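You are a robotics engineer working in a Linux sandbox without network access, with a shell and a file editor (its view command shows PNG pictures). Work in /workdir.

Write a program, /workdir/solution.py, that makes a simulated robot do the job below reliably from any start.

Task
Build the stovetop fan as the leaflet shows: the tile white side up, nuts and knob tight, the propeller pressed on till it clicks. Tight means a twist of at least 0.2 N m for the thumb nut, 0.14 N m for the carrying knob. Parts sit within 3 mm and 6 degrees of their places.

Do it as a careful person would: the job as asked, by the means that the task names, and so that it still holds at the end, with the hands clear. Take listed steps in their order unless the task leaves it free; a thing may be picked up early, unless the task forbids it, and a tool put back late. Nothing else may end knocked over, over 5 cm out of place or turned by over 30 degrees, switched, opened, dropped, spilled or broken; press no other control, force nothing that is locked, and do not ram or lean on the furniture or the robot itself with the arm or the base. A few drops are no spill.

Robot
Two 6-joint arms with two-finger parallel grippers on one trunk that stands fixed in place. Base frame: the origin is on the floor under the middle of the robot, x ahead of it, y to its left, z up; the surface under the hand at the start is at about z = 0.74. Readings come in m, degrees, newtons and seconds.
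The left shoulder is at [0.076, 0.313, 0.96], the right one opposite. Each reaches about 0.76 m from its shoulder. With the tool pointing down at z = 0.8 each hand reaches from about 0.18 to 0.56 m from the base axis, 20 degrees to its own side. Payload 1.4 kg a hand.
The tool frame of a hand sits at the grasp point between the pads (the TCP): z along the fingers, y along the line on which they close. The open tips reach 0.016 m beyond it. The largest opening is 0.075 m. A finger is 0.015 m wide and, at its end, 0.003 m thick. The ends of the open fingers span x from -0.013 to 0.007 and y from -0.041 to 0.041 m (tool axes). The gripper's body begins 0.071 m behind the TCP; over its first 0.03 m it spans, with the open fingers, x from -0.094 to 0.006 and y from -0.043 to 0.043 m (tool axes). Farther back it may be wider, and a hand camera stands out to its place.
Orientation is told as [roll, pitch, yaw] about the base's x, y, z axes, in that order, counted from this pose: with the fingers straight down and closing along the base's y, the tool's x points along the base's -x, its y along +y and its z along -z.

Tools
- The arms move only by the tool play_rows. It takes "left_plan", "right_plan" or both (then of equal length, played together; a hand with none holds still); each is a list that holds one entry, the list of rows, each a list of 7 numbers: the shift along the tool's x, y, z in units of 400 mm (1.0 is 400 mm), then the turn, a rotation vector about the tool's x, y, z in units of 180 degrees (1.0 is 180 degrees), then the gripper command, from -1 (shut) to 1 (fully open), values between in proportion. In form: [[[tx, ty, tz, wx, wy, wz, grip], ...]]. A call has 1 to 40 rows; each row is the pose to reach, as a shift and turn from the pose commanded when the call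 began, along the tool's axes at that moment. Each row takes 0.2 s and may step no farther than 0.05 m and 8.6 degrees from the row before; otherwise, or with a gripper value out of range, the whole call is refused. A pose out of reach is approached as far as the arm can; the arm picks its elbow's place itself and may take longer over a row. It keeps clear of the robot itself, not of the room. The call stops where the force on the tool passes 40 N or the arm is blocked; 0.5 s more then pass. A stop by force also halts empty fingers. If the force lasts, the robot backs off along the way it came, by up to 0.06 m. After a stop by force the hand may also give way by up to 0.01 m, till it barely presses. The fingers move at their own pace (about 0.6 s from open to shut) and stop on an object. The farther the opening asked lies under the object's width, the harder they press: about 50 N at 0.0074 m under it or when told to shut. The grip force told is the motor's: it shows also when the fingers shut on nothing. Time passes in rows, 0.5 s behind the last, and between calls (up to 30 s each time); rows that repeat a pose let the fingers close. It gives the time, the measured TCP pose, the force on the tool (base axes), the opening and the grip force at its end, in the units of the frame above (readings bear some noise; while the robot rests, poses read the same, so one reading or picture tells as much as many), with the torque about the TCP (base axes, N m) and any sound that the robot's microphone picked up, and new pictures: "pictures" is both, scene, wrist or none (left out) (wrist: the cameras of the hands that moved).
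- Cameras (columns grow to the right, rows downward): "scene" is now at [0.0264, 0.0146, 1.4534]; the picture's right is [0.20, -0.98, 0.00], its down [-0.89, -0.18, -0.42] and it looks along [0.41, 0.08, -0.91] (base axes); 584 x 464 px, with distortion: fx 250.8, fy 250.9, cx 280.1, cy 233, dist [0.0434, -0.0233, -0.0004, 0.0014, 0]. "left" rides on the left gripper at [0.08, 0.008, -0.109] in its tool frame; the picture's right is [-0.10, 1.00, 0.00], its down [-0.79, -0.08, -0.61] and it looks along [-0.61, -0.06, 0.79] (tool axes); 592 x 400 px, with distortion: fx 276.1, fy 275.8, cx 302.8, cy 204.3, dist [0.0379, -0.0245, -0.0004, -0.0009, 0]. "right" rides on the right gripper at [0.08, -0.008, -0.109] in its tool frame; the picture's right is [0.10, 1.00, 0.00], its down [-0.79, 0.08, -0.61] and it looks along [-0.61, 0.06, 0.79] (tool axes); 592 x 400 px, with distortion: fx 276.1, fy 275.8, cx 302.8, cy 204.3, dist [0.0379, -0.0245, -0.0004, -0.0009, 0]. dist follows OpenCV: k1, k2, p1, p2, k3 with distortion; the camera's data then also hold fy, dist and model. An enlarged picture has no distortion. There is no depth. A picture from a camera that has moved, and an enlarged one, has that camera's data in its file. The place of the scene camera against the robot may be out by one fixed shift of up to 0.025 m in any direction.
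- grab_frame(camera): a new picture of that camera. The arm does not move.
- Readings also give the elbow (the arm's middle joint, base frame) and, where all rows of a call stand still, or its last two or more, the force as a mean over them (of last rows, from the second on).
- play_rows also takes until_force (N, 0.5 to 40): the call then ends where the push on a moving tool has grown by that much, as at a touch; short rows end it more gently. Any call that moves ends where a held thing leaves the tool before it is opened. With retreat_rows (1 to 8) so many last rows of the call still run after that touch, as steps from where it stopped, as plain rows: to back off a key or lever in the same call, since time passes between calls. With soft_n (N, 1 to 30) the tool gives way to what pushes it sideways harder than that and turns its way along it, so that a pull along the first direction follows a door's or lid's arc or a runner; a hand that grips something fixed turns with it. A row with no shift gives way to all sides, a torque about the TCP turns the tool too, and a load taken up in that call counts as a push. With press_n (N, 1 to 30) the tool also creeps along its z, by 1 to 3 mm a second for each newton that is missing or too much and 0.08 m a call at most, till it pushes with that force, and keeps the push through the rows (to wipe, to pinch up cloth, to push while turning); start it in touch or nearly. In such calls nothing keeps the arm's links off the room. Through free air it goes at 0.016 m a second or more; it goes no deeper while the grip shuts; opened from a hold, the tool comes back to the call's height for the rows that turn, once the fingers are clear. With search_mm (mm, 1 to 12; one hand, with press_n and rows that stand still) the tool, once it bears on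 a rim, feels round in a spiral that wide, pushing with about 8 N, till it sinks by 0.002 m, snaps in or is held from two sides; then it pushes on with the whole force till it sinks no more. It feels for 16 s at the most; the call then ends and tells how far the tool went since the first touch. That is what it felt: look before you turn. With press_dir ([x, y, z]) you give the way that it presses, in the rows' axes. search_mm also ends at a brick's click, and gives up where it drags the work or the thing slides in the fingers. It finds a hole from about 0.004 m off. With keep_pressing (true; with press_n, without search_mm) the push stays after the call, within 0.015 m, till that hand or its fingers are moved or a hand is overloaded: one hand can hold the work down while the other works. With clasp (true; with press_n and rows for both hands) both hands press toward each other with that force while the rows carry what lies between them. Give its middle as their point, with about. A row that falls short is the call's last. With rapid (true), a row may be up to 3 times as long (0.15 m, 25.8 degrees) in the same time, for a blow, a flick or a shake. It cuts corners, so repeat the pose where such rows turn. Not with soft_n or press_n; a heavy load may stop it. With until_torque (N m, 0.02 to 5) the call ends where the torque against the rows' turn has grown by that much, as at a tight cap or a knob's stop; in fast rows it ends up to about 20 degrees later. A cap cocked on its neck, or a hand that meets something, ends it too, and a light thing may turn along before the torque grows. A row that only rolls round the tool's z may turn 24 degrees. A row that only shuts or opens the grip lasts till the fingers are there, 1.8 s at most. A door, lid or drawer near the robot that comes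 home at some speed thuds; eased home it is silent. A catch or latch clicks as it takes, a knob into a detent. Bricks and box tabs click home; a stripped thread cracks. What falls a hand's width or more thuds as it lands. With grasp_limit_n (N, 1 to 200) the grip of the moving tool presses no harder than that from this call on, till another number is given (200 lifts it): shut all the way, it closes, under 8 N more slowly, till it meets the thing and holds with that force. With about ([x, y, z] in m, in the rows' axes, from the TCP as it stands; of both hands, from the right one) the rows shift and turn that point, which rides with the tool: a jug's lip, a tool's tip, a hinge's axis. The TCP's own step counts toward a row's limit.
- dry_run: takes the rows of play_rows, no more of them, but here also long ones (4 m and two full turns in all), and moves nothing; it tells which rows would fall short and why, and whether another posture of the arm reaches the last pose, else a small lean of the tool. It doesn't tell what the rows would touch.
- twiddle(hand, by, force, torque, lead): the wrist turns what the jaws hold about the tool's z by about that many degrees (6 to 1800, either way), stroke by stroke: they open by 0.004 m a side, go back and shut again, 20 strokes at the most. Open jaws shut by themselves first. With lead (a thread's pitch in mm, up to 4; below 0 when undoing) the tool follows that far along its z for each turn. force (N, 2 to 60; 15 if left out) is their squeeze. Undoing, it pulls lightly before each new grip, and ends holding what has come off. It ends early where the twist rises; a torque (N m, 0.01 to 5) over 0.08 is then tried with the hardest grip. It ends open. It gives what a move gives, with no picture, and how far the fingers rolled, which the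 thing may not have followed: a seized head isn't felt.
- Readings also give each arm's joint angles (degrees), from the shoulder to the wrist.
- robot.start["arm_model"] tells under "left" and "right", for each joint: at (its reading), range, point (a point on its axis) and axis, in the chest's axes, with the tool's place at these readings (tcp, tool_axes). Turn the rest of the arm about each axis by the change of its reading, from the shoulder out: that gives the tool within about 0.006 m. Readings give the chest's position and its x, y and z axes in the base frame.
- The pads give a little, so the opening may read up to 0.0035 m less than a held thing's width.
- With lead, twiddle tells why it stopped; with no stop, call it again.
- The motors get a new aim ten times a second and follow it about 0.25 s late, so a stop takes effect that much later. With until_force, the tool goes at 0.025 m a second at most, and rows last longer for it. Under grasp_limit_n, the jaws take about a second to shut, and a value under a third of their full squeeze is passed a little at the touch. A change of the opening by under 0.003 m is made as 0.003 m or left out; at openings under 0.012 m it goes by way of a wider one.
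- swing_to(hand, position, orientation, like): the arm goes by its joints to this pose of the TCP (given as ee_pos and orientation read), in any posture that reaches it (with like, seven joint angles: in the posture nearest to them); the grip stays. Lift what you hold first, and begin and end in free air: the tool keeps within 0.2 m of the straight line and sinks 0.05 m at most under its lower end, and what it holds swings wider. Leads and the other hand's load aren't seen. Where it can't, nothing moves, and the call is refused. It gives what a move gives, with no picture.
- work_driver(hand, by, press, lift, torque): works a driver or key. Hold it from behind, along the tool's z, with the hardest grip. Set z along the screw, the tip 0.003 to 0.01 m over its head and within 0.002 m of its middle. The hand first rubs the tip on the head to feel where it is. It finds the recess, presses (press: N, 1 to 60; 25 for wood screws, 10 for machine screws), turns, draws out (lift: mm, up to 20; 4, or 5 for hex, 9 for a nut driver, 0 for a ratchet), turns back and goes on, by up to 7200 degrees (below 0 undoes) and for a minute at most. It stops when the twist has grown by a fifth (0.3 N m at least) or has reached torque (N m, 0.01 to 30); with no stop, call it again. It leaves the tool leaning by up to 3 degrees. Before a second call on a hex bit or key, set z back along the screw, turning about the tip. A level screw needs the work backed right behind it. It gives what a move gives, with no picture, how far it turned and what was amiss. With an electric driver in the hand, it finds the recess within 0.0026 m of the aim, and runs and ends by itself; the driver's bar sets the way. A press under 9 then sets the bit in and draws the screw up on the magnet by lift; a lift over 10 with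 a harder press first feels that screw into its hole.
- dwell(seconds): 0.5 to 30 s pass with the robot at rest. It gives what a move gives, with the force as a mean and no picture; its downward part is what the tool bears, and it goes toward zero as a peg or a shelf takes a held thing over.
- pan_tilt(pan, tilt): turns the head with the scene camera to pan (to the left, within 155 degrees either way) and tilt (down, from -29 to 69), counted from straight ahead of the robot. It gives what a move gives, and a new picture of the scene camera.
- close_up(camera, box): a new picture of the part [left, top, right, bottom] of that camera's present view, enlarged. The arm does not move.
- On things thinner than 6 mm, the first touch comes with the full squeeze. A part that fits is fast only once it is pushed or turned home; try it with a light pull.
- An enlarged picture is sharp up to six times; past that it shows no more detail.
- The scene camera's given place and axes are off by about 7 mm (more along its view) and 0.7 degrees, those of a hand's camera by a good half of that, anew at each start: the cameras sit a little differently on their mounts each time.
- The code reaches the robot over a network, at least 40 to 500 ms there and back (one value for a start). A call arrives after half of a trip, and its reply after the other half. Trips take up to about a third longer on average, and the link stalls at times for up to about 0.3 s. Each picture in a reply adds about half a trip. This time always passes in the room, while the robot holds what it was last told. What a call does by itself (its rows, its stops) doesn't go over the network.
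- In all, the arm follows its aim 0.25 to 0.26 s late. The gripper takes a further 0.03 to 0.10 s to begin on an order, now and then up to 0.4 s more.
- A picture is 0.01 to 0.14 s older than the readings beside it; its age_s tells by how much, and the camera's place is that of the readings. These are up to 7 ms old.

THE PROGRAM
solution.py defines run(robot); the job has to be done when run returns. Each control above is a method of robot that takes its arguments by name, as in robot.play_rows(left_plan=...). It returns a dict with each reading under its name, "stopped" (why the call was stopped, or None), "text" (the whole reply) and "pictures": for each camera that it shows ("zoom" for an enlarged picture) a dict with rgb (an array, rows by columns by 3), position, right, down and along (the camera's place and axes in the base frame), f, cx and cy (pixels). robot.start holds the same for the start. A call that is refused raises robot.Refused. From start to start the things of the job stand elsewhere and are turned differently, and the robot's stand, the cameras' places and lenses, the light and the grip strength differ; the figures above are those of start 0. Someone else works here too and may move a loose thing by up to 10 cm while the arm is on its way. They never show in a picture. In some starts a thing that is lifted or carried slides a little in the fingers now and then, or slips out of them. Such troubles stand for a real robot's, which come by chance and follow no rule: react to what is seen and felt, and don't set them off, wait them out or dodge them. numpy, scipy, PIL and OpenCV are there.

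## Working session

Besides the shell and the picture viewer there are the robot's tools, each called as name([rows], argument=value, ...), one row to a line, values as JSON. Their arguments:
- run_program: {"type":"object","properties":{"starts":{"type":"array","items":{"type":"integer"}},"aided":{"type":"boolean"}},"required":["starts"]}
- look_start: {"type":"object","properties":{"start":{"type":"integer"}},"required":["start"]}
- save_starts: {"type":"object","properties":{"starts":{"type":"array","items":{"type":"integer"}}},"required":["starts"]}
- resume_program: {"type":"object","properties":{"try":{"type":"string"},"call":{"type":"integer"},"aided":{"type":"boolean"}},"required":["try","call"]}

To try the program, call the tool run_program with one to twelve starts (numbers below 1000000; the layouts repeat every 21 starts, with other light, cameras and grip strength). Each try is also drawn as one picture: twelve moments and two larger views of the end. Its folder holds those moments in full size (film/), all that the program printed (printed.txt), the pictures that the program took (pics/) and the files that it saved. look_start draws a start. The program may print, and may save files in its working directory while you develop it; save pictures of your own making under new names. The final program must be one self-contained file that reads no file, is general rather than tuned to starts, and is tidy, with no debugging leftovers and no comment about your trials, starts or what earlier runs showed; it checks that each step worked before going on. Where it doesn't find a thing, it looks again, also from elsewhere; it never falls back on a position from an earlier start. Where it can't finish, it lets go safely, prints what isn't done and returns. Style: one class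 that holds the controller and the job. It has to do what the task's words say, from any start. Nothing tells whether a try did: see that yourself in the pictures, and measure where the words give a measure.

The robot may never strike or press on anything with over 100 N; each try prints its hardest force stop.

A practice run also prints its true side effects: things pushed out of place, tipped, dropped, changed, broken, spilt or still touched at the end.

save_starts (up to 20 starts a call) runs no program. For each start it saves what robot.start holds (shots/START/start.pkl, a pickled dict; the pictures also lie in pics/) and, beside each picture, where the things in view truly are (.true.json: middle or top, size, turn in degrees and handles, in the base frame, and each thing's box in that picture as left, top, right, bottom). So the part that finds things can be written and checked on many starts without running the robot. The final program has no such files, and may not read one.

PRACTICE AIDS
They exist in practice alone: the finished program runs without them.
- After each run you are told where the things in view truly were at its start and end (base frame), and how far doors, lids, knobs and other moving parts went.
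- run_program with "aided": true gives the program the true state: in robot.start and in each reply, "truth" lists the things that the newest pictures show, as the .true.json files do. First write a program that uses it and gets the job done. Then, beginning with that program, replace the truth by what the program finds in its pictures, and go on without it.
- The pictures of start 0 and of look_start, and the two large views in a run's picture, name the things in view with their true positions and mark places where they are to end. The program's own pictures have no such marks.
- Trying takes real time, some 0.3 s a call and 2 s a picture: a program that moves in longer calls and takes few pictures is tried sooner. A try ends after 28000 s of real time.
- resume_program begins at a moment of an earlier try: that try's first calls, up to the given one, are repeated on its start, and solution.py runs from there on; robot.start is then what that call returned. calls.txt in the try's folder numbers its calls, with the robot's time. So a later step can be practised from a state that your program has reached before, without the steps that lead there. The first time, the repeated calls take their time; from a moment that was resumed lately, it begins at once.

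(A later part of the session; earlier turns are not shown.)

run_program(starts=[0,1,2,3,4,5,6,7,8,9,10,11])

```text
start 0: the program ran to its end; ended at 13 s after 17 calls; force stops 0; side effects: none; picture: runs/008_start0/film.png
truly, at the start (base frame, m): fan foot middle [0.605, 0.02, 0.791], turned -178.0 degrees; round thermometer middle [0.696, 0.173, 0.747], turned -50.0 degrees; thermo tile middle [0.322, 0.418, 0.745], turned -35.0 degrees; finned block middle [0.577, 0.395, 0.79], turned 45.0 degrees; fan motor middle [0.361, 0.083, 0.755], turned -63.0 degrees; insulating spacer middle [0.545, 0.228, 0.745], turned -2.0 degrees; insulating spacer middle [0.414, 0.299, 0.745], turned -24.0 degrees; thumb nut middle [0.404, -0.087, 0.747], turned 116.0 degrees; thumb nut middle [0.371, -0.225, 0.747], turned -102.0 degrees; carrying knob middle [0.753, 0.48, 0.754], turned -85.0 degrees; propeller middle [0.512, -0.232, 0.755], turned -3.0 degrees
truly, at the end (base frame, m): fan foot middle [0.605, 0.02, 0.791], turned -178.0 degrees; round thermometer middle [0.696, 0.173, 0.747], turned -50.0 degrees; thermo tile middle [0.322, 0.418, 0.745], turned -35.0 degrees; finned block middle [0.577, 0.395, 0.79], turned 45.0 degrees; fan motor middle [0.361, 0.083, 0.755], turned -63.0 degrees; insulating spacer middle [0.545, 0.228, 0.745], turned -2.0 degrees; insulating spacer middle [0.414, 0.299, 0.745], turned -24.0 degrees; thumb nut middle [0.404, -0.087, 0.747], turned 116.0 degrees; thumb nut middle [0.371, -0.225, 0.747], turned -102.0 degrees; carrying knob middle [0.753, 0.48, 0.754], turned -85.0 degrees; propeller middle [0.512, -0.232, 0.755], turned -3.0 degrees

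start 1: the program ran to its end; ended at 14 s after 17 calls; force stops 0; side effects: none; picture: runs/008_start1/film.png
truly, at the start (base frame, m): fan foot middle [0.314, -0.025, 0.791], turned -60.0 degrees; round thermometer middle [0.57, -0.135, 0.747], turned -151.0 degrees; thermo tile middle [0.479, 0.093, 0.745], turned -38.0 degrees; finned block middle [0.587, 0.217, 0.79], turned -105.0 degrees; fan motor middle [0.453, -0.207, 0.755], turned -101.0 degrees; insulating spacer middle [0.545, 0.029, 0.745], turned 3.0 degrees; insulating spacer middle [0.477, 0.157, 0.745], turned 69.0 degrees; thumb nut middle [0.508, -0.279, 0.747], turned -176.0 degrees; thumb nut middle [0.381, -0.318, 0.747], turned 40.0 degrees; carrying knob middle [0.672, -0.027, 0.754], turned -23.0 degrees; propeller middle [0.539, -0.455, 0.755], turned 47.0 degrees
truly, at the end (base frame, m): fan foot middle [0.314, -0.025, 0.791], turned -60.0 degrees; round thermometer middle [0.57, -0.135, 0.747], turned -151.0 degrees; thermo tile middle [0.479, 0.093, 0.745], turned -38.0 degrees; finned block middle [0.587, 0.217, 0.79], turned -105.0 degrees; fan motor middle [0.453, -0.207, 0.755], turned -101.0 degrees; insulating spacer middle [0.545, 0.029, 0.745], turned 3.0 degrees; insulating spacer middle [0.477, 0.157, 0.745], turned 69.0 degrees; thumb nut middle [0.508, -0.279, 0.747], turned -176.0 degrees; thumb nut middle [0.381, -0.318, 0.747], turned 40.0 degrees; carrying knob middle [0.672, -0.027, 0.754], turned -23.0 degrees; propeller middle [0.539, -0.455, 0.755], turned 47.0 degrees

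start 2: the program ran to its end; ended at 12 s after 17 calls; force stops 0; side effects: none; picture: runs/008_start2/film.png
truly, at the start (base frame, m): fan foot middle [0.356, -0.014, 0.791], turned 142.0 degrees; round thermometer middle [0.756, 0.263, 0.747], turned 29.0 degrees; thermo tile middle [0.461, 0.175, 0.745], turned -151.0 degrees; finned block middle [0.615, 0.036, 0.79], turned -1.0 degrees; fan motor middle [0.551, -0.128, 0.755], turned -112.0 degrees; insulating spacer middle [0.395, 0.201, 0.745], turned 48.0 degrees; insulating spacer middle [0.622, 0.267, 0.745], turned 167.0 degrees; thumb nut middle [0.389, -0.324, 0.747], turned -48.0 degrees; thumb nut middle [0.409, -0.166, 0.747], turned -136.0 degrees; carrying knob middle [0.342, 0.163, 0.754], turned -82.0 degrees; propeller middle [0.576, -0.281, 0.755], turned -107.0 degrees
truly, at the end (base frame, m): fan foot middle [0.356, -0.014, 0.791], turned 142.0 degrees; round thermometer middle [0.756, 0.263, 0.747], turned 29.0 degrees; thermo tile middle [0.461, 0.175, 0.745], turned -151.0 degrees; finned block middle [0.615, 0.036, 0.79], turned -1.0 degrees; fan motor middle [0.551, -0.128, 0.755], turned -112.0 degrees; insulating spacer middle [0.395, 0.201, 0.745], turned 48.0 degrees; insulating spacer middle [0.622, 0.267, 0.745], turned 167.0 degrees; thumb nut middle [0.389, -0.324, 0.747], turned -48.0 degrees; thumb nut middle [0.409, -0.166, 0.747], turned -136.0 degrees; carrying knob middle [0.342, 0.163, 0.754], turned -82.0 degrees; propeller middle [0.576, -0.281, 0.755], turned -107.0 degrees

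start 3: the program ran to its end; ended at 15 s after 17 calls; force stops 0; side effects: none; picture: runs/008_start3/film.png
truly, at the start (base frame, m): fan foot middle [0.617, -0.009, 0.791], turned 105.0 degrees; round thermometer middle [0.507, 0.334, 0.747], turned -176.0 degrees; thermo tile middle [0.439, -0.01, 0.745], turned -153.0 degrees; finned block middle [0.513, 0.18, 0.79], turned -85.0 degrees; fan motor middle [0.487, -0.082, 0.755], turned -97.0 degrees; insulating spacer middle [0.458, 0.406, 0.745], turned 68.0 degrees; insulating spacer middle [0.658, 0.314, 0.745], turned 132.0 degrees; thumb nut middle [0.361, -0.029, 0.747], turned 6.0 degrees; thumb nut middle [0.44, -0.381, 0.747], turned -153.0 degrees; carrying knob middle [0.597, 0.168, 0.754], turned -151.0 degrees; propeller middle [0.57, -0.27, 0.755], turned 83.0 degrees
truly, at the end (base frame, m): fan foot middle [0.617, -0.009, 0.791], turned 105.0 degrees; round thermometer middle [0.507, 0.334, 0.747], turned -176.0 degrees; thermo tile middle [0.439, -0.01, 0.745], turned -153.0 degrees; finned block middle [0.513, 0.18, 0.79], turned -85.0 degrees; fan motor middle [0.487, -0.082, 0.755], turned -97.0 degrees; insulating spacer middle [0.458, 0.406, 0.745], turned 68.0 degrees; insulating spacer middle [0.658, 0.314, 0.745], turned 132.0 degrees; thumb nut middle [0.361, -0.029, 0.747], turned 6.0 degrees; thumb nut middle [0.44, -0.381, 0.747], turned -153.0 degrees; carrying knob middle [0.597, 0.168, 0.754], turned -151.0 degrees; propeller middle [0.57, -0.27, 0.755], turned 83.0 degrees

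start 4: the program ran to its end; ended at 9 s after 17 calls; force stops 0; side effects: none; picture: runs/008_start4/film.png
truly, at the start (base frame, m): fan foot middle [0.456, 0.001, 0.791], turned -179.0 degrees; round thermometer middle [0.489, 0.153, 0.747], turned 2.0 degrees; thermo tile middle [0.633, 0.342, 0.745], turned 94.0 degrees; finned block middle [0.636, 0.094, 0.79], turned 56.0 degrees; fan motor middle [0.601, -0.06, 0.755], turned -95.0 degrees; insulating spacer middle [0.514, 0.382, 0.745], turned -63.0 degrees; insulating spacer middle [0.435, 0.259, 0.745], turned -33.0 degrees; thumb nut middle [0.283, -0.239, 0.747], turned 164.0 degrees; thumb nut middle [0.376, -0.226, 0.747], turned -164.0 degrees; carrying knob middle [0.54, 0.217, 0.754], turned -149.0 degrees; propeller middle [0.547, -0.236, 0.755], turned -109.0 degrees
truly, at the end (base frame, m): fan foot middle [0.456, 0.001, 0.791], turned -179.0 degrees; round thermometer middle [0.489, 0.153, 0.747], turned 2.0 degrees; thermo tile middle [0.633, 0.342, 0.745], turned 94.0 degrees; finned block middle [0.636, 0.094, 0.79], turned 56.0 degrees; fan motor middle [0.601, -0.06, 0.755], turned -95.0 degrees; insulating spacer middle [0.514, 0.382, 0.745], turned -63.0 degrees; insulating spacer middle [0.435, 0.259, 0.745], turned -33.0 degrees; thumb nut middle [0.283, -0.239, 0.747], turned 164.0 degrees; thumb nut middle [0.376, -0.226, 0.747], turned -164.0 degrees; carrying knob middle [0.54, 0.217, 0.754], turned -149.0 degrees; propeller middle [0.547, -0.236, 0.755], turned -109.0 degrees

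start 5: the program ran to its end; ended at 9 s after 17 calls; force stops 0; side effects: none; picture: runs/008_start5/film.png
truly, at the start (base frame, m): fan foot middle [0.544, -0.114, 0.791], turned -98.0 degrees; round thermometer middle [0.675, -0.061, 0.747], turned -18.0 degrees; thermo tile middle [0.55, 0.313, 0.745], turned 97.0 degrees; finned block middle [0.736, 0.172, 0.79], turned -101.0 degrees; fan motor middle [0.513, -0.245, 0.755], turned -71.0 degrees; insulating spacer middle [0.465, 0.054, 0.745], turned 142.0 degrees; insulating spacer middle [0.393, 0.096, 0.745], turned -37.0 degrees; thumb nut middle [0.394, -0.095, 0.747], turned -74.0 degrees; thumb nut middle [0.696, -0.179, 0.747], turned -12.0 degrees; carrying knob middle [0.482, 0.348, 0.754], turned 44.0 degrees; propeller middle [0.536, -0.502, 0.755], turned 27.0 degrees
truly, at the end (base frame, m): fan foot middle [0.544, -0.114, 0.791], turned -98.0 degrees; round thermometer middle [0.675, -0.061, 0.747], turned -18.0 degrees; thermo tile middle [0.55, 0.313, 0.745], turned 97.0 degrees; finned block middle [0.736, 0.172, 0.79], turned -101.0 degrees; fan motor middle [0.513, -0.245, 0.755], turned -71.0 degrees; insulating spacer middle [0.465, 0.054, 0.745], turned 142.0 degrees; insulating spacer middle [0.393, 0.096, 0.745], turned -37.0 degrees; thumb nut middle [0.394, -0.095, 0.747], turned -74.0 degrees; thumb nut middle [0.696, -0.179, 0.747], turned -12.0 degrees; carrying knob middle [0.482, 0.348, 0.754], turned 44.0 degrees; propeller middle [0.536, -0.502, 0.755], turned 27.0 degrees

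start 6: the program ran to its end; ended at 13 s after 17 calls; force stops 0; side effects: none; picture: runs/008_start6/film.png
truly, at the start (base frame, m): fan foot middle [0.365, -0.003, 0.791], turned 159.0 degrees; round thermometer middle [0.517, 0.303, 0.747], turned 62.0 degrees; thermo tile middle [0.617, 0.026, 0.745], turned -136.0 degrees; finned block middle [0.695, 0.317, 0.79], turned 33.0 degrees; fan motor middle [0.463, -0.164, 0.755], turned -72.0 degrees; insulating spacer middle [0.64, 0.451, 0.745], turned -147.0 degrees; insulating spacer middle [0.328, 0.401, 0.745], turned 71.0 degrees; thumb nut middle [0.611, 0.159, 0.747], turned 111.0 degrees; thumb nut middle [0.32, -0.134, 0.747], turned 79.0 degrees; carrying knob middle [0.448, 0.252, 0.754], turned -140.0 degrees; propeller middle [0.625, -0.155, 0.755], turned -146.0 degrees
truly, at the end (base frame, m): fan foot middle [0.365, -0.003, 0.791], turned 159.0 degrees; round thermometer middle [0.517, 0.303, 0.747], turned 62.0 degrees; thermo tile middle [0.617, 0.026, 0.745], turned -136.0 degrees; finned block middle [0.695, 0.317, 0.79], turned 33.0 degrees; fan motor middle [0.463, -0.164, 0.755], turned -72.0 degrees; insulating spacer middle [0.64, 0.451, 0.745], turned -147.0 degrees; insulating spacer middle [0.328, 0.401, 0.745], turned 71.0 degrees; thumb nut middle [0.611, 0.159, 0.747], turned 111.0 degrees; thumb nut middle [0.32, -0.134, 0.747], turned 79.0 degrees; carrying knob middle [0.448, 0.252, 0.754], turned -140.0 degrees; propeller middle [0.625, -0.155, 0.755], turned -146.0 degrees

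start 7: the program ran to its end; ended at 10 s after 17 calls; force stops 0; side effects: none; picture: runs/008_start7/film.png
truly, at the start (base frame, m): fan foot middle [0.452, 0.104, 0.791], turned 143.0 degrees; round thermometer middle [0.401, 0.456, 0.747], turned -134.0 degrees; thermo tile middle [0.301, 0.206, 0.745], turned 177.0 degrees; finned block middle [0.645, 0.198, 0.79], turned -134.0 degrees; fan motor middle [0.477, -0.047, 0.755], turned -91.0 degrees; insulating spacer middle [0.333, 0.455, 0.745], turned 70.0 degrees; insulating spacer middle [0.395, 0.237, 0.745], turned -168.0 degrees; thumb nut middle [0.661, 0.011, 0.747], turned 174.0 degrees; thumb nut middle [0.414, -0.036, 0.747], turned -51.0 degrees; carrying knob middle [0.558, 0.383, 0.754], turned 30.0 degrees; propeller middle [0.562, -0.187, 0.755], turned -77.0 degrees
truly, at the end (base frame, m): fan foot middle [0.452, 0.104, 0.791], turned 143.0 degrees; round thermometer middle [0.401, 0.456, 0.747], turned -134.0 degrees; thermo tile middle [0.301, 0.206, 0.745], turned 177.0 degrees; finned block middle [0.645, 0.198, 0.79], turned -134.0 degrees; fan motor middle [0.477, -0.047, 0.755], turned -91.0 degrees; insulating spacer middle [0.333, 0.455, 0.745], turned 70.0 degrees; insulating spacer middle [0.395, 0.237, 0.745], turned -168.0 degrees; thumb nut middle [0.661, 0.011, 0.747], turned 174.0 degrees; thumb nut middle [0.414, -0.036, 0.747], turned -51.0 degrees; carrying knob middle [0.558, 0.383, 0.754], turned 30.0 degrees; propeller middle [0.562, -0.187, 0.755], turned -77.0 degrees

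start 8: the program ran to its end; ended at 9 s after 17 calls; force stops 0; side effects: none; picture: runs/008_start8/film.png
truly, at the start (base frame, m): fan foot middle [0.461, 0.035, 0.791], turned -168.0 degrees; round thermometer middle [0.45, 0.301, 0.747], turned 53.0 degrees; thermo tile middle [0.619, -0.054, 0.745], turned -114.0 degrees; finned block middle [0.741, 0.372, 0.79], turned -10.0 degrees; fan motor middle [0.458, -0.14, 0.755], turned -108.0 degrees; insulating spacer middle [0.474, 0.208, 0.745], turned -70.0 degrees; insulating spacer middle [0.596, 0.293, 0.745], turned 28.0 degrees; thumb nut middle [0.548, -0.119, 0.747], turned 11.0 degrees; thumb nut middle [0.323, -0.047, 0.747], turned -25.0 degrees; carrying knob middle [0.545, 0.391, 0.754], turned 33.0 degrees; propeller middle [0.578, -0.266, 0.755], turned 1.0 degrees
truly, at the end (base frame, m): fan foot middle [0.461, 0.035, 0.791], turned -168.0 degrees; round thermometer middle [0.45, 0.301, 0.747], turned 53.0 degrees; thermo tile middle [0.619, -0.054, 0.745], turned -114.0 degrees; finned block middle [0.741, 0.372, 0.79], turned -10.0 degrees; fan motor middle [0.458, -0.14, 0.755], turned -108.0 degrees; insulating spacer middle [0.474, 0.208, 0.745], turned -70.0 degrees; insulating spacer middle [0.596, 0.293, 0.745], turned 28.0 degrees; thumb nut middle [0.548, -0.119, 0.747], turned 11.0 degrees; thumb nut middle [0.323, -0.047, 0.747], turned -25.0 degrees; carrying knob middle [0.545, 0.391, 0.754], turned 33.0 degrees; propeller middle [0.578, -0.266, 0.755], turned 1.0 degrees

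start 9: the program ran to its end; ended at 15 s after 17 calls; force stops 0; side effects: none; picture: runs/008_start9/film.png
truly, at the start (base frame, m): fan foot middle [0.523, -0.111, 0.791], turned 174.0 degrees; round thermometer middle [0.268, 0.156, 0.747], turned 48.0 degrees; thermo tile middle [0.448, 0.078, 0.745], turned 49.0 degrees; finned block middle [0.499, 0.37, 0.79], turned -145.0 degrees; fan motor middle [0.41, -0.233, 0.755], turned -77.0 degrees; insulating spacer middle [0.409, -0.013, 0.745], turned 26.0 degrees; insulating spacer middle [0.445, 0.162, 0.745], turned -119.0 degrees; thumb nut middle [0.604, -0.277, 0.747], turned 68.0 degrees; thumb nut middle [0.454, -0.399, 0.747], turned 133.0 degrees; carrying knob middle [0.607, 0.121, 0.754], turned 156.0 degrees; propeller middle [0.571, -0.43, 0.755], turned -89.0 degrees
truly, at the end (base frame, m): fan foot middle [0.523, -0.111, 0.791], turned 174.0 degrees; round thermometer middle [0.268, 0.156, 0.747], turned 48.0 degrees; thermo tile middle [0.448, 0.078, 0.745], turned 49.0 degrees; finned block middle [0.499, 0.37, 0.79], turned -145.0 degrees; fan motor middle [0.41, -0.233, 0.755], turned -77.0 degrees; insulating spacer middle [0.409, -0.013, 0.745], turned 26.0 degrees; insulating spacer middle [0.445, 0.162, 0.745], turned -119.0 degrees; thumb nut middle [0.604, -0.277, 0.747], turned 68.0 degrees; thumb nut middle [0.454, -0.399, 0.747], turned 133.0 degrees; carrying knob middle [0.607, 0.121, 0.754], turned 156.0 degrees; propeller middle [0.571, -0.43, 0.755], turned -89.0 degrees

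start 10: the program ran to its end; ended at 14 s after 17 calls; force stops 0; side effects: none; picture: runs/008_start10/film.png
truly, at the start (base frame, m): fan foot middle [0.446, 0.04, 0.791], turned 3.0 degrees; round thermometer middle [0.492, 0.177, 0.747], turned -120.0 degrees; thermo tile middle [0.3, 0.21, 0.745], turned -31.0 degrees; finned block middle [0.719, 0.175, 0.79], turned -95.0 degrees; fan motor middle [0.498, -0.084, 0.755], turned -78.0 degrees; insulating spacer middle [0.676, 0.303, 0.745], turned 16.0 degrees; insulating spacer middle [0.664, 0.041, 0.745], turned -154.0 degrees; thumb nut middle [0.493, -0.147, 0.747], turned -80.0 degrees; thumb nut middle [0.401, -0.192, 0.747], turned -157.0 degrees; carrying knob middle [0.6, 0.312, 0.754], turned -113.0 degrees; propeller middle [0.648, -0.099, 0.755], turned -10.0 degrees
truly, at the end (base frame, m): fan foot middle [0.446, 0.04, 0.791], turned 3.0 degrees; round thermometer middle [0.492, 0.177, 0.747], turned -120.0 degrees; thermo tile middle [0.3, 0.21, 0.745], turned -31.0 degrees; finned block middle [0.719, 0.175, 0.79], turned -95.0 degrees; fan motor middle [0.498, -0.084, 0.755], turned -78.0 degrees; insulating spacer middle [0.676, 0.303, 0.745], turned 16.0 degrees; insulating spacer middle [0.664, 0.041, 0.745], turned -154.0 degrees; thumb nut middle [0.493, -0.147, 0.747], turned -80.0 degrees; thumb nut middle [0.401, -0.192, 0.747], turned -157.0 degrees; carrying knob middle [0.6, 0.312, 0.754], turned -113.0 degrees; propeller middle [0.648, -0.099, 0.755], turned -10.0 degrees

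start 11: the program ran to its end; ended at 11 s after 17 calls; force stops 0; side effects: none; picture: runs/008_start11/film.png
truly, at the start (base frame, m): fan foot middle [0.507, 0.012, 0.791], turned -89.0 degrees; round thermometer middle [0.493, 0.429, 0.747], turned -147.0 degrees; thermo tile middle [0.548, 0.325, 0.745], turned -48.0 degrees; finned block middle [0.72, 0.335, 0.79], turned -17.0 degrees; fan motor middle [0.503, -0.143, 0.755], turned -55.0 degrees; insulating spacer middle [0.335, 0.093, 0.745], turned 11.0 degrees; insulating spacer middle [0.632, 0.154, 0.745], turned -109.0 degrees; thumb nut middle [0.366, -0.041, 0.747], turned -107.0 degrees; thumb nut middle [0.581, -0.125, 0.747], turned 22.0 degrees; carrying knob middle [0.437, 0.32, 0.754], turned -21.0 degrees; propeller middle [0.548, -0.376, 0.755], turned -149.0 degrees
truly, at the end (base frame, m): fan foot middle [0.507, 0.012, 0.791], turned -89.0 degrees; round thermometer middle [0.493, 0.429, 0.747], turned -147.0 degrees; thermo tile middle [0.548, 0.325, 0.745], turned -48.0 degrees; finned block middle [0.72, 0.335, 0.79], turned -17.0 degrees; fan motor middle [0.503, -0.143, 0.755], turned -55.0 degrees; insulating spacer middle [0.335, 0.093, 0.745], turned 11.0 degrees; insulating spacer middle [0.632, 0.154, 0.745], turned -109.0 degrees; thumb nut middle [0.366, -0.041, 0.747], turned -107.0 degrees; thumb nut middle [0.581, -0.125, 0.747], turned 22.0 degrees; carrying knob middle [0.437, 0.32, 0.754], turned -21.0 degrees; propeller middle [0.548, -0.376, 0.755], turned -149.0 degrees
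```

```bash
cd /workdir; ls; wc -l *.py src/*.py
```

```text
__pycache__
ba.py
kin.py
models_cal.py
mont.py
pics
plot.py
runs
shots
solution.py
src
start0
t.py
tmp
   39 ba.py
   56 kin.py
   58 models_cal.py
   17 mont.py
   15 plot.py
   15 solution.py
   21 t.py
   71 src/a_geometry.py
  105 src/b_shapes.py
  166 src/d_vision.py
  563 total
```

```bash
cd /workdir; cat kin.py; cat src/a_geometry.py; cat src/b_shapes.py
```

```text
import numpy as np, pickle
from scipy.spatial.transform import Rotation as Rot
R0=np.diag([-1.,1,-1])
def rot(axis,deg): 
    a=np.array(axis,float); return Rot.from_rotvec(a/np.linalg.norm(a)*np.radians(deg)).as_matrix()
def fk(m,q,chest=np.array([0,0,.96])):
    R=np.eye(3);p=np.zeros(3);pts=[]
    for j in range(7):
        pts.append(R@np.array(m['point'][j])+p+chest)
        if j==2: continue
        Rj=rot(m['axis'][j],q[j]-m['at'][j]);c=np.array(m['point'][j])
        p=p+R@(c-Rj@c);R=R@Rj
    return R@np.array(m['tcp'])+p+chest,R@np.array(m['tool_axes']).T,pts
if __name__=='__main__':
    np.set_printoptions(precision=4,suppress=True)
    for s in (0,1,7):
      d=pickle.load(open(f'shots/{s}/start.pkl','rb'))
      for h in ('left','right'):
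        m=d['arm_model'][h]
        for q in ([0,0,0,90,0,90,0],):
            p,R,pts=fk(m,q); print(h,q,p,'\n',R,'\n',np.array(pts))
    m=d['arm_model']['left']
    for h in ('left','right'):
      m=d['arm_model'][h]
      for j in (0,1,3,4,5,6):
        q=np.array([0,0,0,90,0,90,0.]);p0,Ra,_=fk(m,q);q[j]+=1;p,Rb,_=fk(m,q);print(h,j,Rot.from_matrix(Rb@Ra.T).as_rotvec(degrees=True))
def ik(side,p,R):
    sg=1 if side=='left' else -1
    W=p-0.1663*R[:,2]-0.044*R[:,0]
    d=W-np.array([.06,.3*sg,.96]); a=np.arctan2(d[1],d[0])
    L=rot([0,0,1],-np.degrees(a))@R
    z=L[:,2]; b=np.arcsin(np.clip(z[1],-1,1)); P=np.arctan2(-z[2],z[0])
    M=(rot([0,1,0],np.degrees(P))@rot([0,0,1],np.degrees(b))).T@L
    c=np.arctan2(M[2,1],M[1,1])
    r=np.hypot(d[0],d[1])-.02-.074*np.cos(P); h=d[2]+.074*np.sin(P)
    D=np.hypot(r,h); l1=.264;l2=np.hypot(.245,.06)
    if D>l1+l2: return None
    bend=np.arccos((D*D-l1*l1-l2*l2)/(2*l1*l2))
    q2=np.arctan2(r,h)-np.arctan2(l2*np.sin(bend),l1+l2*np.cos(bend))
    q3=bend+np.arctan2(.06,.245)
    q4=P-q2-(q3-np.pi/2)
    q=np.degrees([-sg*a,q2,0,q3,q4,np.pi/2+sg*b,-sg*c])
    return q
LO=np.array([-148,-88,-1,2,-88,2,-118]);HI=np.array([173,118,1,175,88,178,118])
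def ok(q): return q is not None and (q>=LO).all() and (q<=HI).all()
def tool(yaw,tilt,roll=0): return rot([0,0,1],yaw)@rot([0,1,0],-tilt)@rot([1,0,0],roll)@R0
def fk2(side,q):
    sg=1 if side=='left' else -1
    A=rot([0,0,1],-sg*q[0]); Y=[0,1,0]
    p=np.array([.02,0,0])+rot(Y,q[1])@[0,0,.264]+rot(Y,q[1]+q[3]-90)@[.245,0,.06]
    L=rot(Y,q[1]+q[3]+q[4]-90); p=p+L@[.074,0,0]
    L=L@rot([0,0,1],sg*(q[5]-90))@rot([1,0,0],-sg*q[6])@np.array([[0,0,1.],[0,1,0],[-1,0,0]])
    p=p+L@[.044,0,.1663]
    return A@p+[.06,.3*sg,.96],A@L
def rpy(R): return Rot.from_matrix(R@R0.T).as_euler('xyz',degrees=True)
def pose(r,h): return np.array(r[h+'_ee_pos']),Rot.from_euler('xyz',r[h+'_orientation'],degrees=True).as_matrix()@R0
"""Builds the stovetop fan. Lengths are in mm, angles in degrees, poses are 4 x 4 matrices."""
import itertools

import cv2
import numpy as np
from scipy.spatial.transform import Rotation

TABLE = 740.0
X, Y, Z = np.eye(3)


# ---------------------------------------------------------------- poses

def shift(x=0.0, y=0.0, z=0.0):
    pose = np.eye(4)
    pose[:3, 3] = x, y, z
    return pose


def turn(axis, degrees):
    return from_twist(np.r_[0, 0, 0, np.asarray(axis, float) * degrees])


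def from_twist(twist):
    """The pose that a shift and a rotation vector stand for."""
    pose = shift(*twist[:3])
    pose[:3, :3] = Rotation.from_rotvec(twist[3:], degrees=True).as_matrix()
    return pose


def to_twist(pose):
    return np.r_[pose[:3, 3], Rotation.from_matrix(pose[:3, :3]).as_rotvec(degrees=True)]


def inv(pose):
    return np.linalg.inv(pose)


def apply(pose, points):
    return np.asarray(points, float) @ pose[:3, :3].T + pose[:3, 3]


def unit(vectors):
    vectors = np.asarray(vectors, float)
    return vectors / (np.linalg.norm(vectors, axis=-1, keepdims=True) + 1e-12)


def wrap(degrees, period=360.0):
    return (degrees + period / 2) % period - period / 2


def heading(vector):
    return float(np.degrees(np.arctan2(vector[1], vector[0])))


def angle_between(a, b):
    return float(np.degrees(np.arccos(np.clip(unit(a) @ unit(b), -1, 1))))


def align(a, b):
    """The smallest rotation that takes direction a to direction b."""
    return turn(unit(np.cross(a, b)), angle_between(a, b))


def standing(x, y, yaw, z=TABLE):
    return shift(x, y, z) @ turn(Z, yaw)


def blend(a, b, share):
    """The pose that lies the given share of the way from a to b."""
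    return a @ from_twist(to_twist(inv(a) @ b) * share)
# ---------------------------------------------------------------- shapes
# A shape holds convex solids (as planes, for what hides what) and points on its edges. Each edge
# point has a tangent, the normals of its two faces, a weight and a colour cue: the weights on
# log R, G and B whose sum is greater inside the edge than outside.

ANY, DARK, LIGHT, WARM = (0, 0, 0), (-.3, -.4, -.3), (.5, .25, .25), (1, -.5, -.5)
EDGE_FIELDS = ("point", "tangent", "face1", "face2", "smooth", "weight", "cue")


def circle(radius, x=0.0, y=0.0):
    angles = np.radians(np.arange(0, 360, 4))
    return np.c_[x + radius * np.cos(angles), y + radius * np.sin(angles)]


def rectangle(x0, x1, y0, y1):
    return np.array([[x0, y0], [x1, y0], [x1, y1], [x0, y1]], float)


def rounded(corners, radius):
    """A convex counter-clockwise outline with its corners rounded off."""
    corners, points = np.asarray(corners, float), []
    for before, corner, after in zip(np.roll(corners, 1, 0), corners, np.roll(corners, -1, 0)):
        a, b = unit(corner - before), unit(after - corner)
        bend = np.radians(wrap(heading(b) - heading(a)))
        centre = corner - a * radius * np.tan(bend / 2) + radius * np.array([-a[1], a[0]])
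        angles = np.radians(heading(a) - 90) + np.linspace(0, bend, 7)
        points += list(centre + radius * np.c_[np.cos(angles), np.sin(angles)])
    return np.array(points)


def edge_points(point, tangent, face1, face2, weight, cue, smooth=False):
    count = len(point)
    values = (point, tangent, face1, face2, smooth, weight, cue)
    widths = (3, 3, 3, 3, 0, 0, 3)
    shape = {name: np.broadcast_to(np.asarray(value, float), (count, 3) if width else (count,))
             for name, value, width in zip(EDGE_FIELDS, values, widths)}
    return dict(shape, solids=[])


def outline_sides(outline):
    sides = np.roll(outline, -1, 0) - outline
    along = np.c_[unit(sides), np.zeros(len(sides))]
    return np.linalg.norm(sides, axis=1), along, np.cross(along, Z)


def rim(outline, z, step, weight=1.0, cue=ANY, up=1, hole=False):
    """The edge where an outline's wall meets a flat face that looks up or down."""
    lengths, along, outward = outline_sides(outline)
    ends = np.cumsum(lengths)
    count = max(6, int(ends[-1] / step + .37))
    way = (np.arange(count) + .5) * ends[-1] / count
    k = np.searchsorted(ends, way)
    point = np.c_[outline[k], np.full(count, z)] + along[k] * (way - ends[k] + lengths[k])[:, None]
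    return edge_points(point, along[k], up * Z, outward[k] * (-1 if hole else 1), weight, cue)


def solid(outline, z0, z1):
    """A convex prism that hides things but has no edges to look for."""
    coarse = outline[::max(1, len(outline) // 14)]
    outward = outline_sides(coarse)[2]
    planes = np.c_[outward, -np.sum(outward[:, :2] * coarse, 1)]
    return dict(edge_points(np.zeros((0, 3)), X, X, X, 0, ANY),
                solids=[np.r_[planes, [[0, 0, 1, -z1], [0, 0, -1, z0]]]])


def prism(outline, z0, z1, step, top=1.0, bottom=1.0, sides=1.0, cue=ANY):
    """A convex prism; top, bottom and sides tell how much these edges count."""
    parts = [solid(outline, z0, z1)]
    if top:
        parts.append(rim(outline, z1, step, top, cue))
    if bottom:
        parts.append(rim(outline, z0, step, bottom, cue, up=-1))
    if sides:
        outward = outline_sides(outline)[2]
        count = max(1, int((z1 - z0) / step + .37))
        heights = z0 + (np.arange(count) + .5) * (z1 - z0) / count
        k = np.repeat(np.arange(len(outline)), count)
        face1, face2 = outward[k - 1], outward[k]
        parts.append(edge_points(np.c_[outline[k], np.tile(heights, len(outline))], Z, face1, face2,
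                                 sides, cue, smooth=np.sum(face1 * face2, 1) > .85))
    return union(*parts)


def union(*shapes):
    merged = {name: np.concatenate([shape[name] for shape in shapes]) for name in EDGE_FIELDS}
    return dict(merged, solids=[planes for shape in shapes for planes in shape["solids"]])


def moved(shape, pose):
    turned = {name: shape[name] @ pose[:3, :3].T for name in ("tangent", "face1", "face2")}
    return dict(shape, **turned, point=apply(pose, shape["point"]),
                solids=[planes @ inv(pose) for planes in shape["solids"]])


def hidden(points, eye, solids, margin):
    """Which points lie behind one of the solids, each grown by the margin."""
    result = np.zeros(len(points), bool)
    for planes in solids:
        start = points @ planes[:, :3].T + planes[:, 3] - margin
        rate = (eye - points) @ planes[:, :3].T
        crossing = -start / np.where(np.abs(rate) < 1e-9, 1e-9, rate)
        enter = np.where(rate < 0, crossing, 0).max(1)
        leave = np.where(rate >= 0, crossing, 1).min(1)
        result |= np.maximum(enter, 0) < np.minimum(leave, 1)
    return result
```

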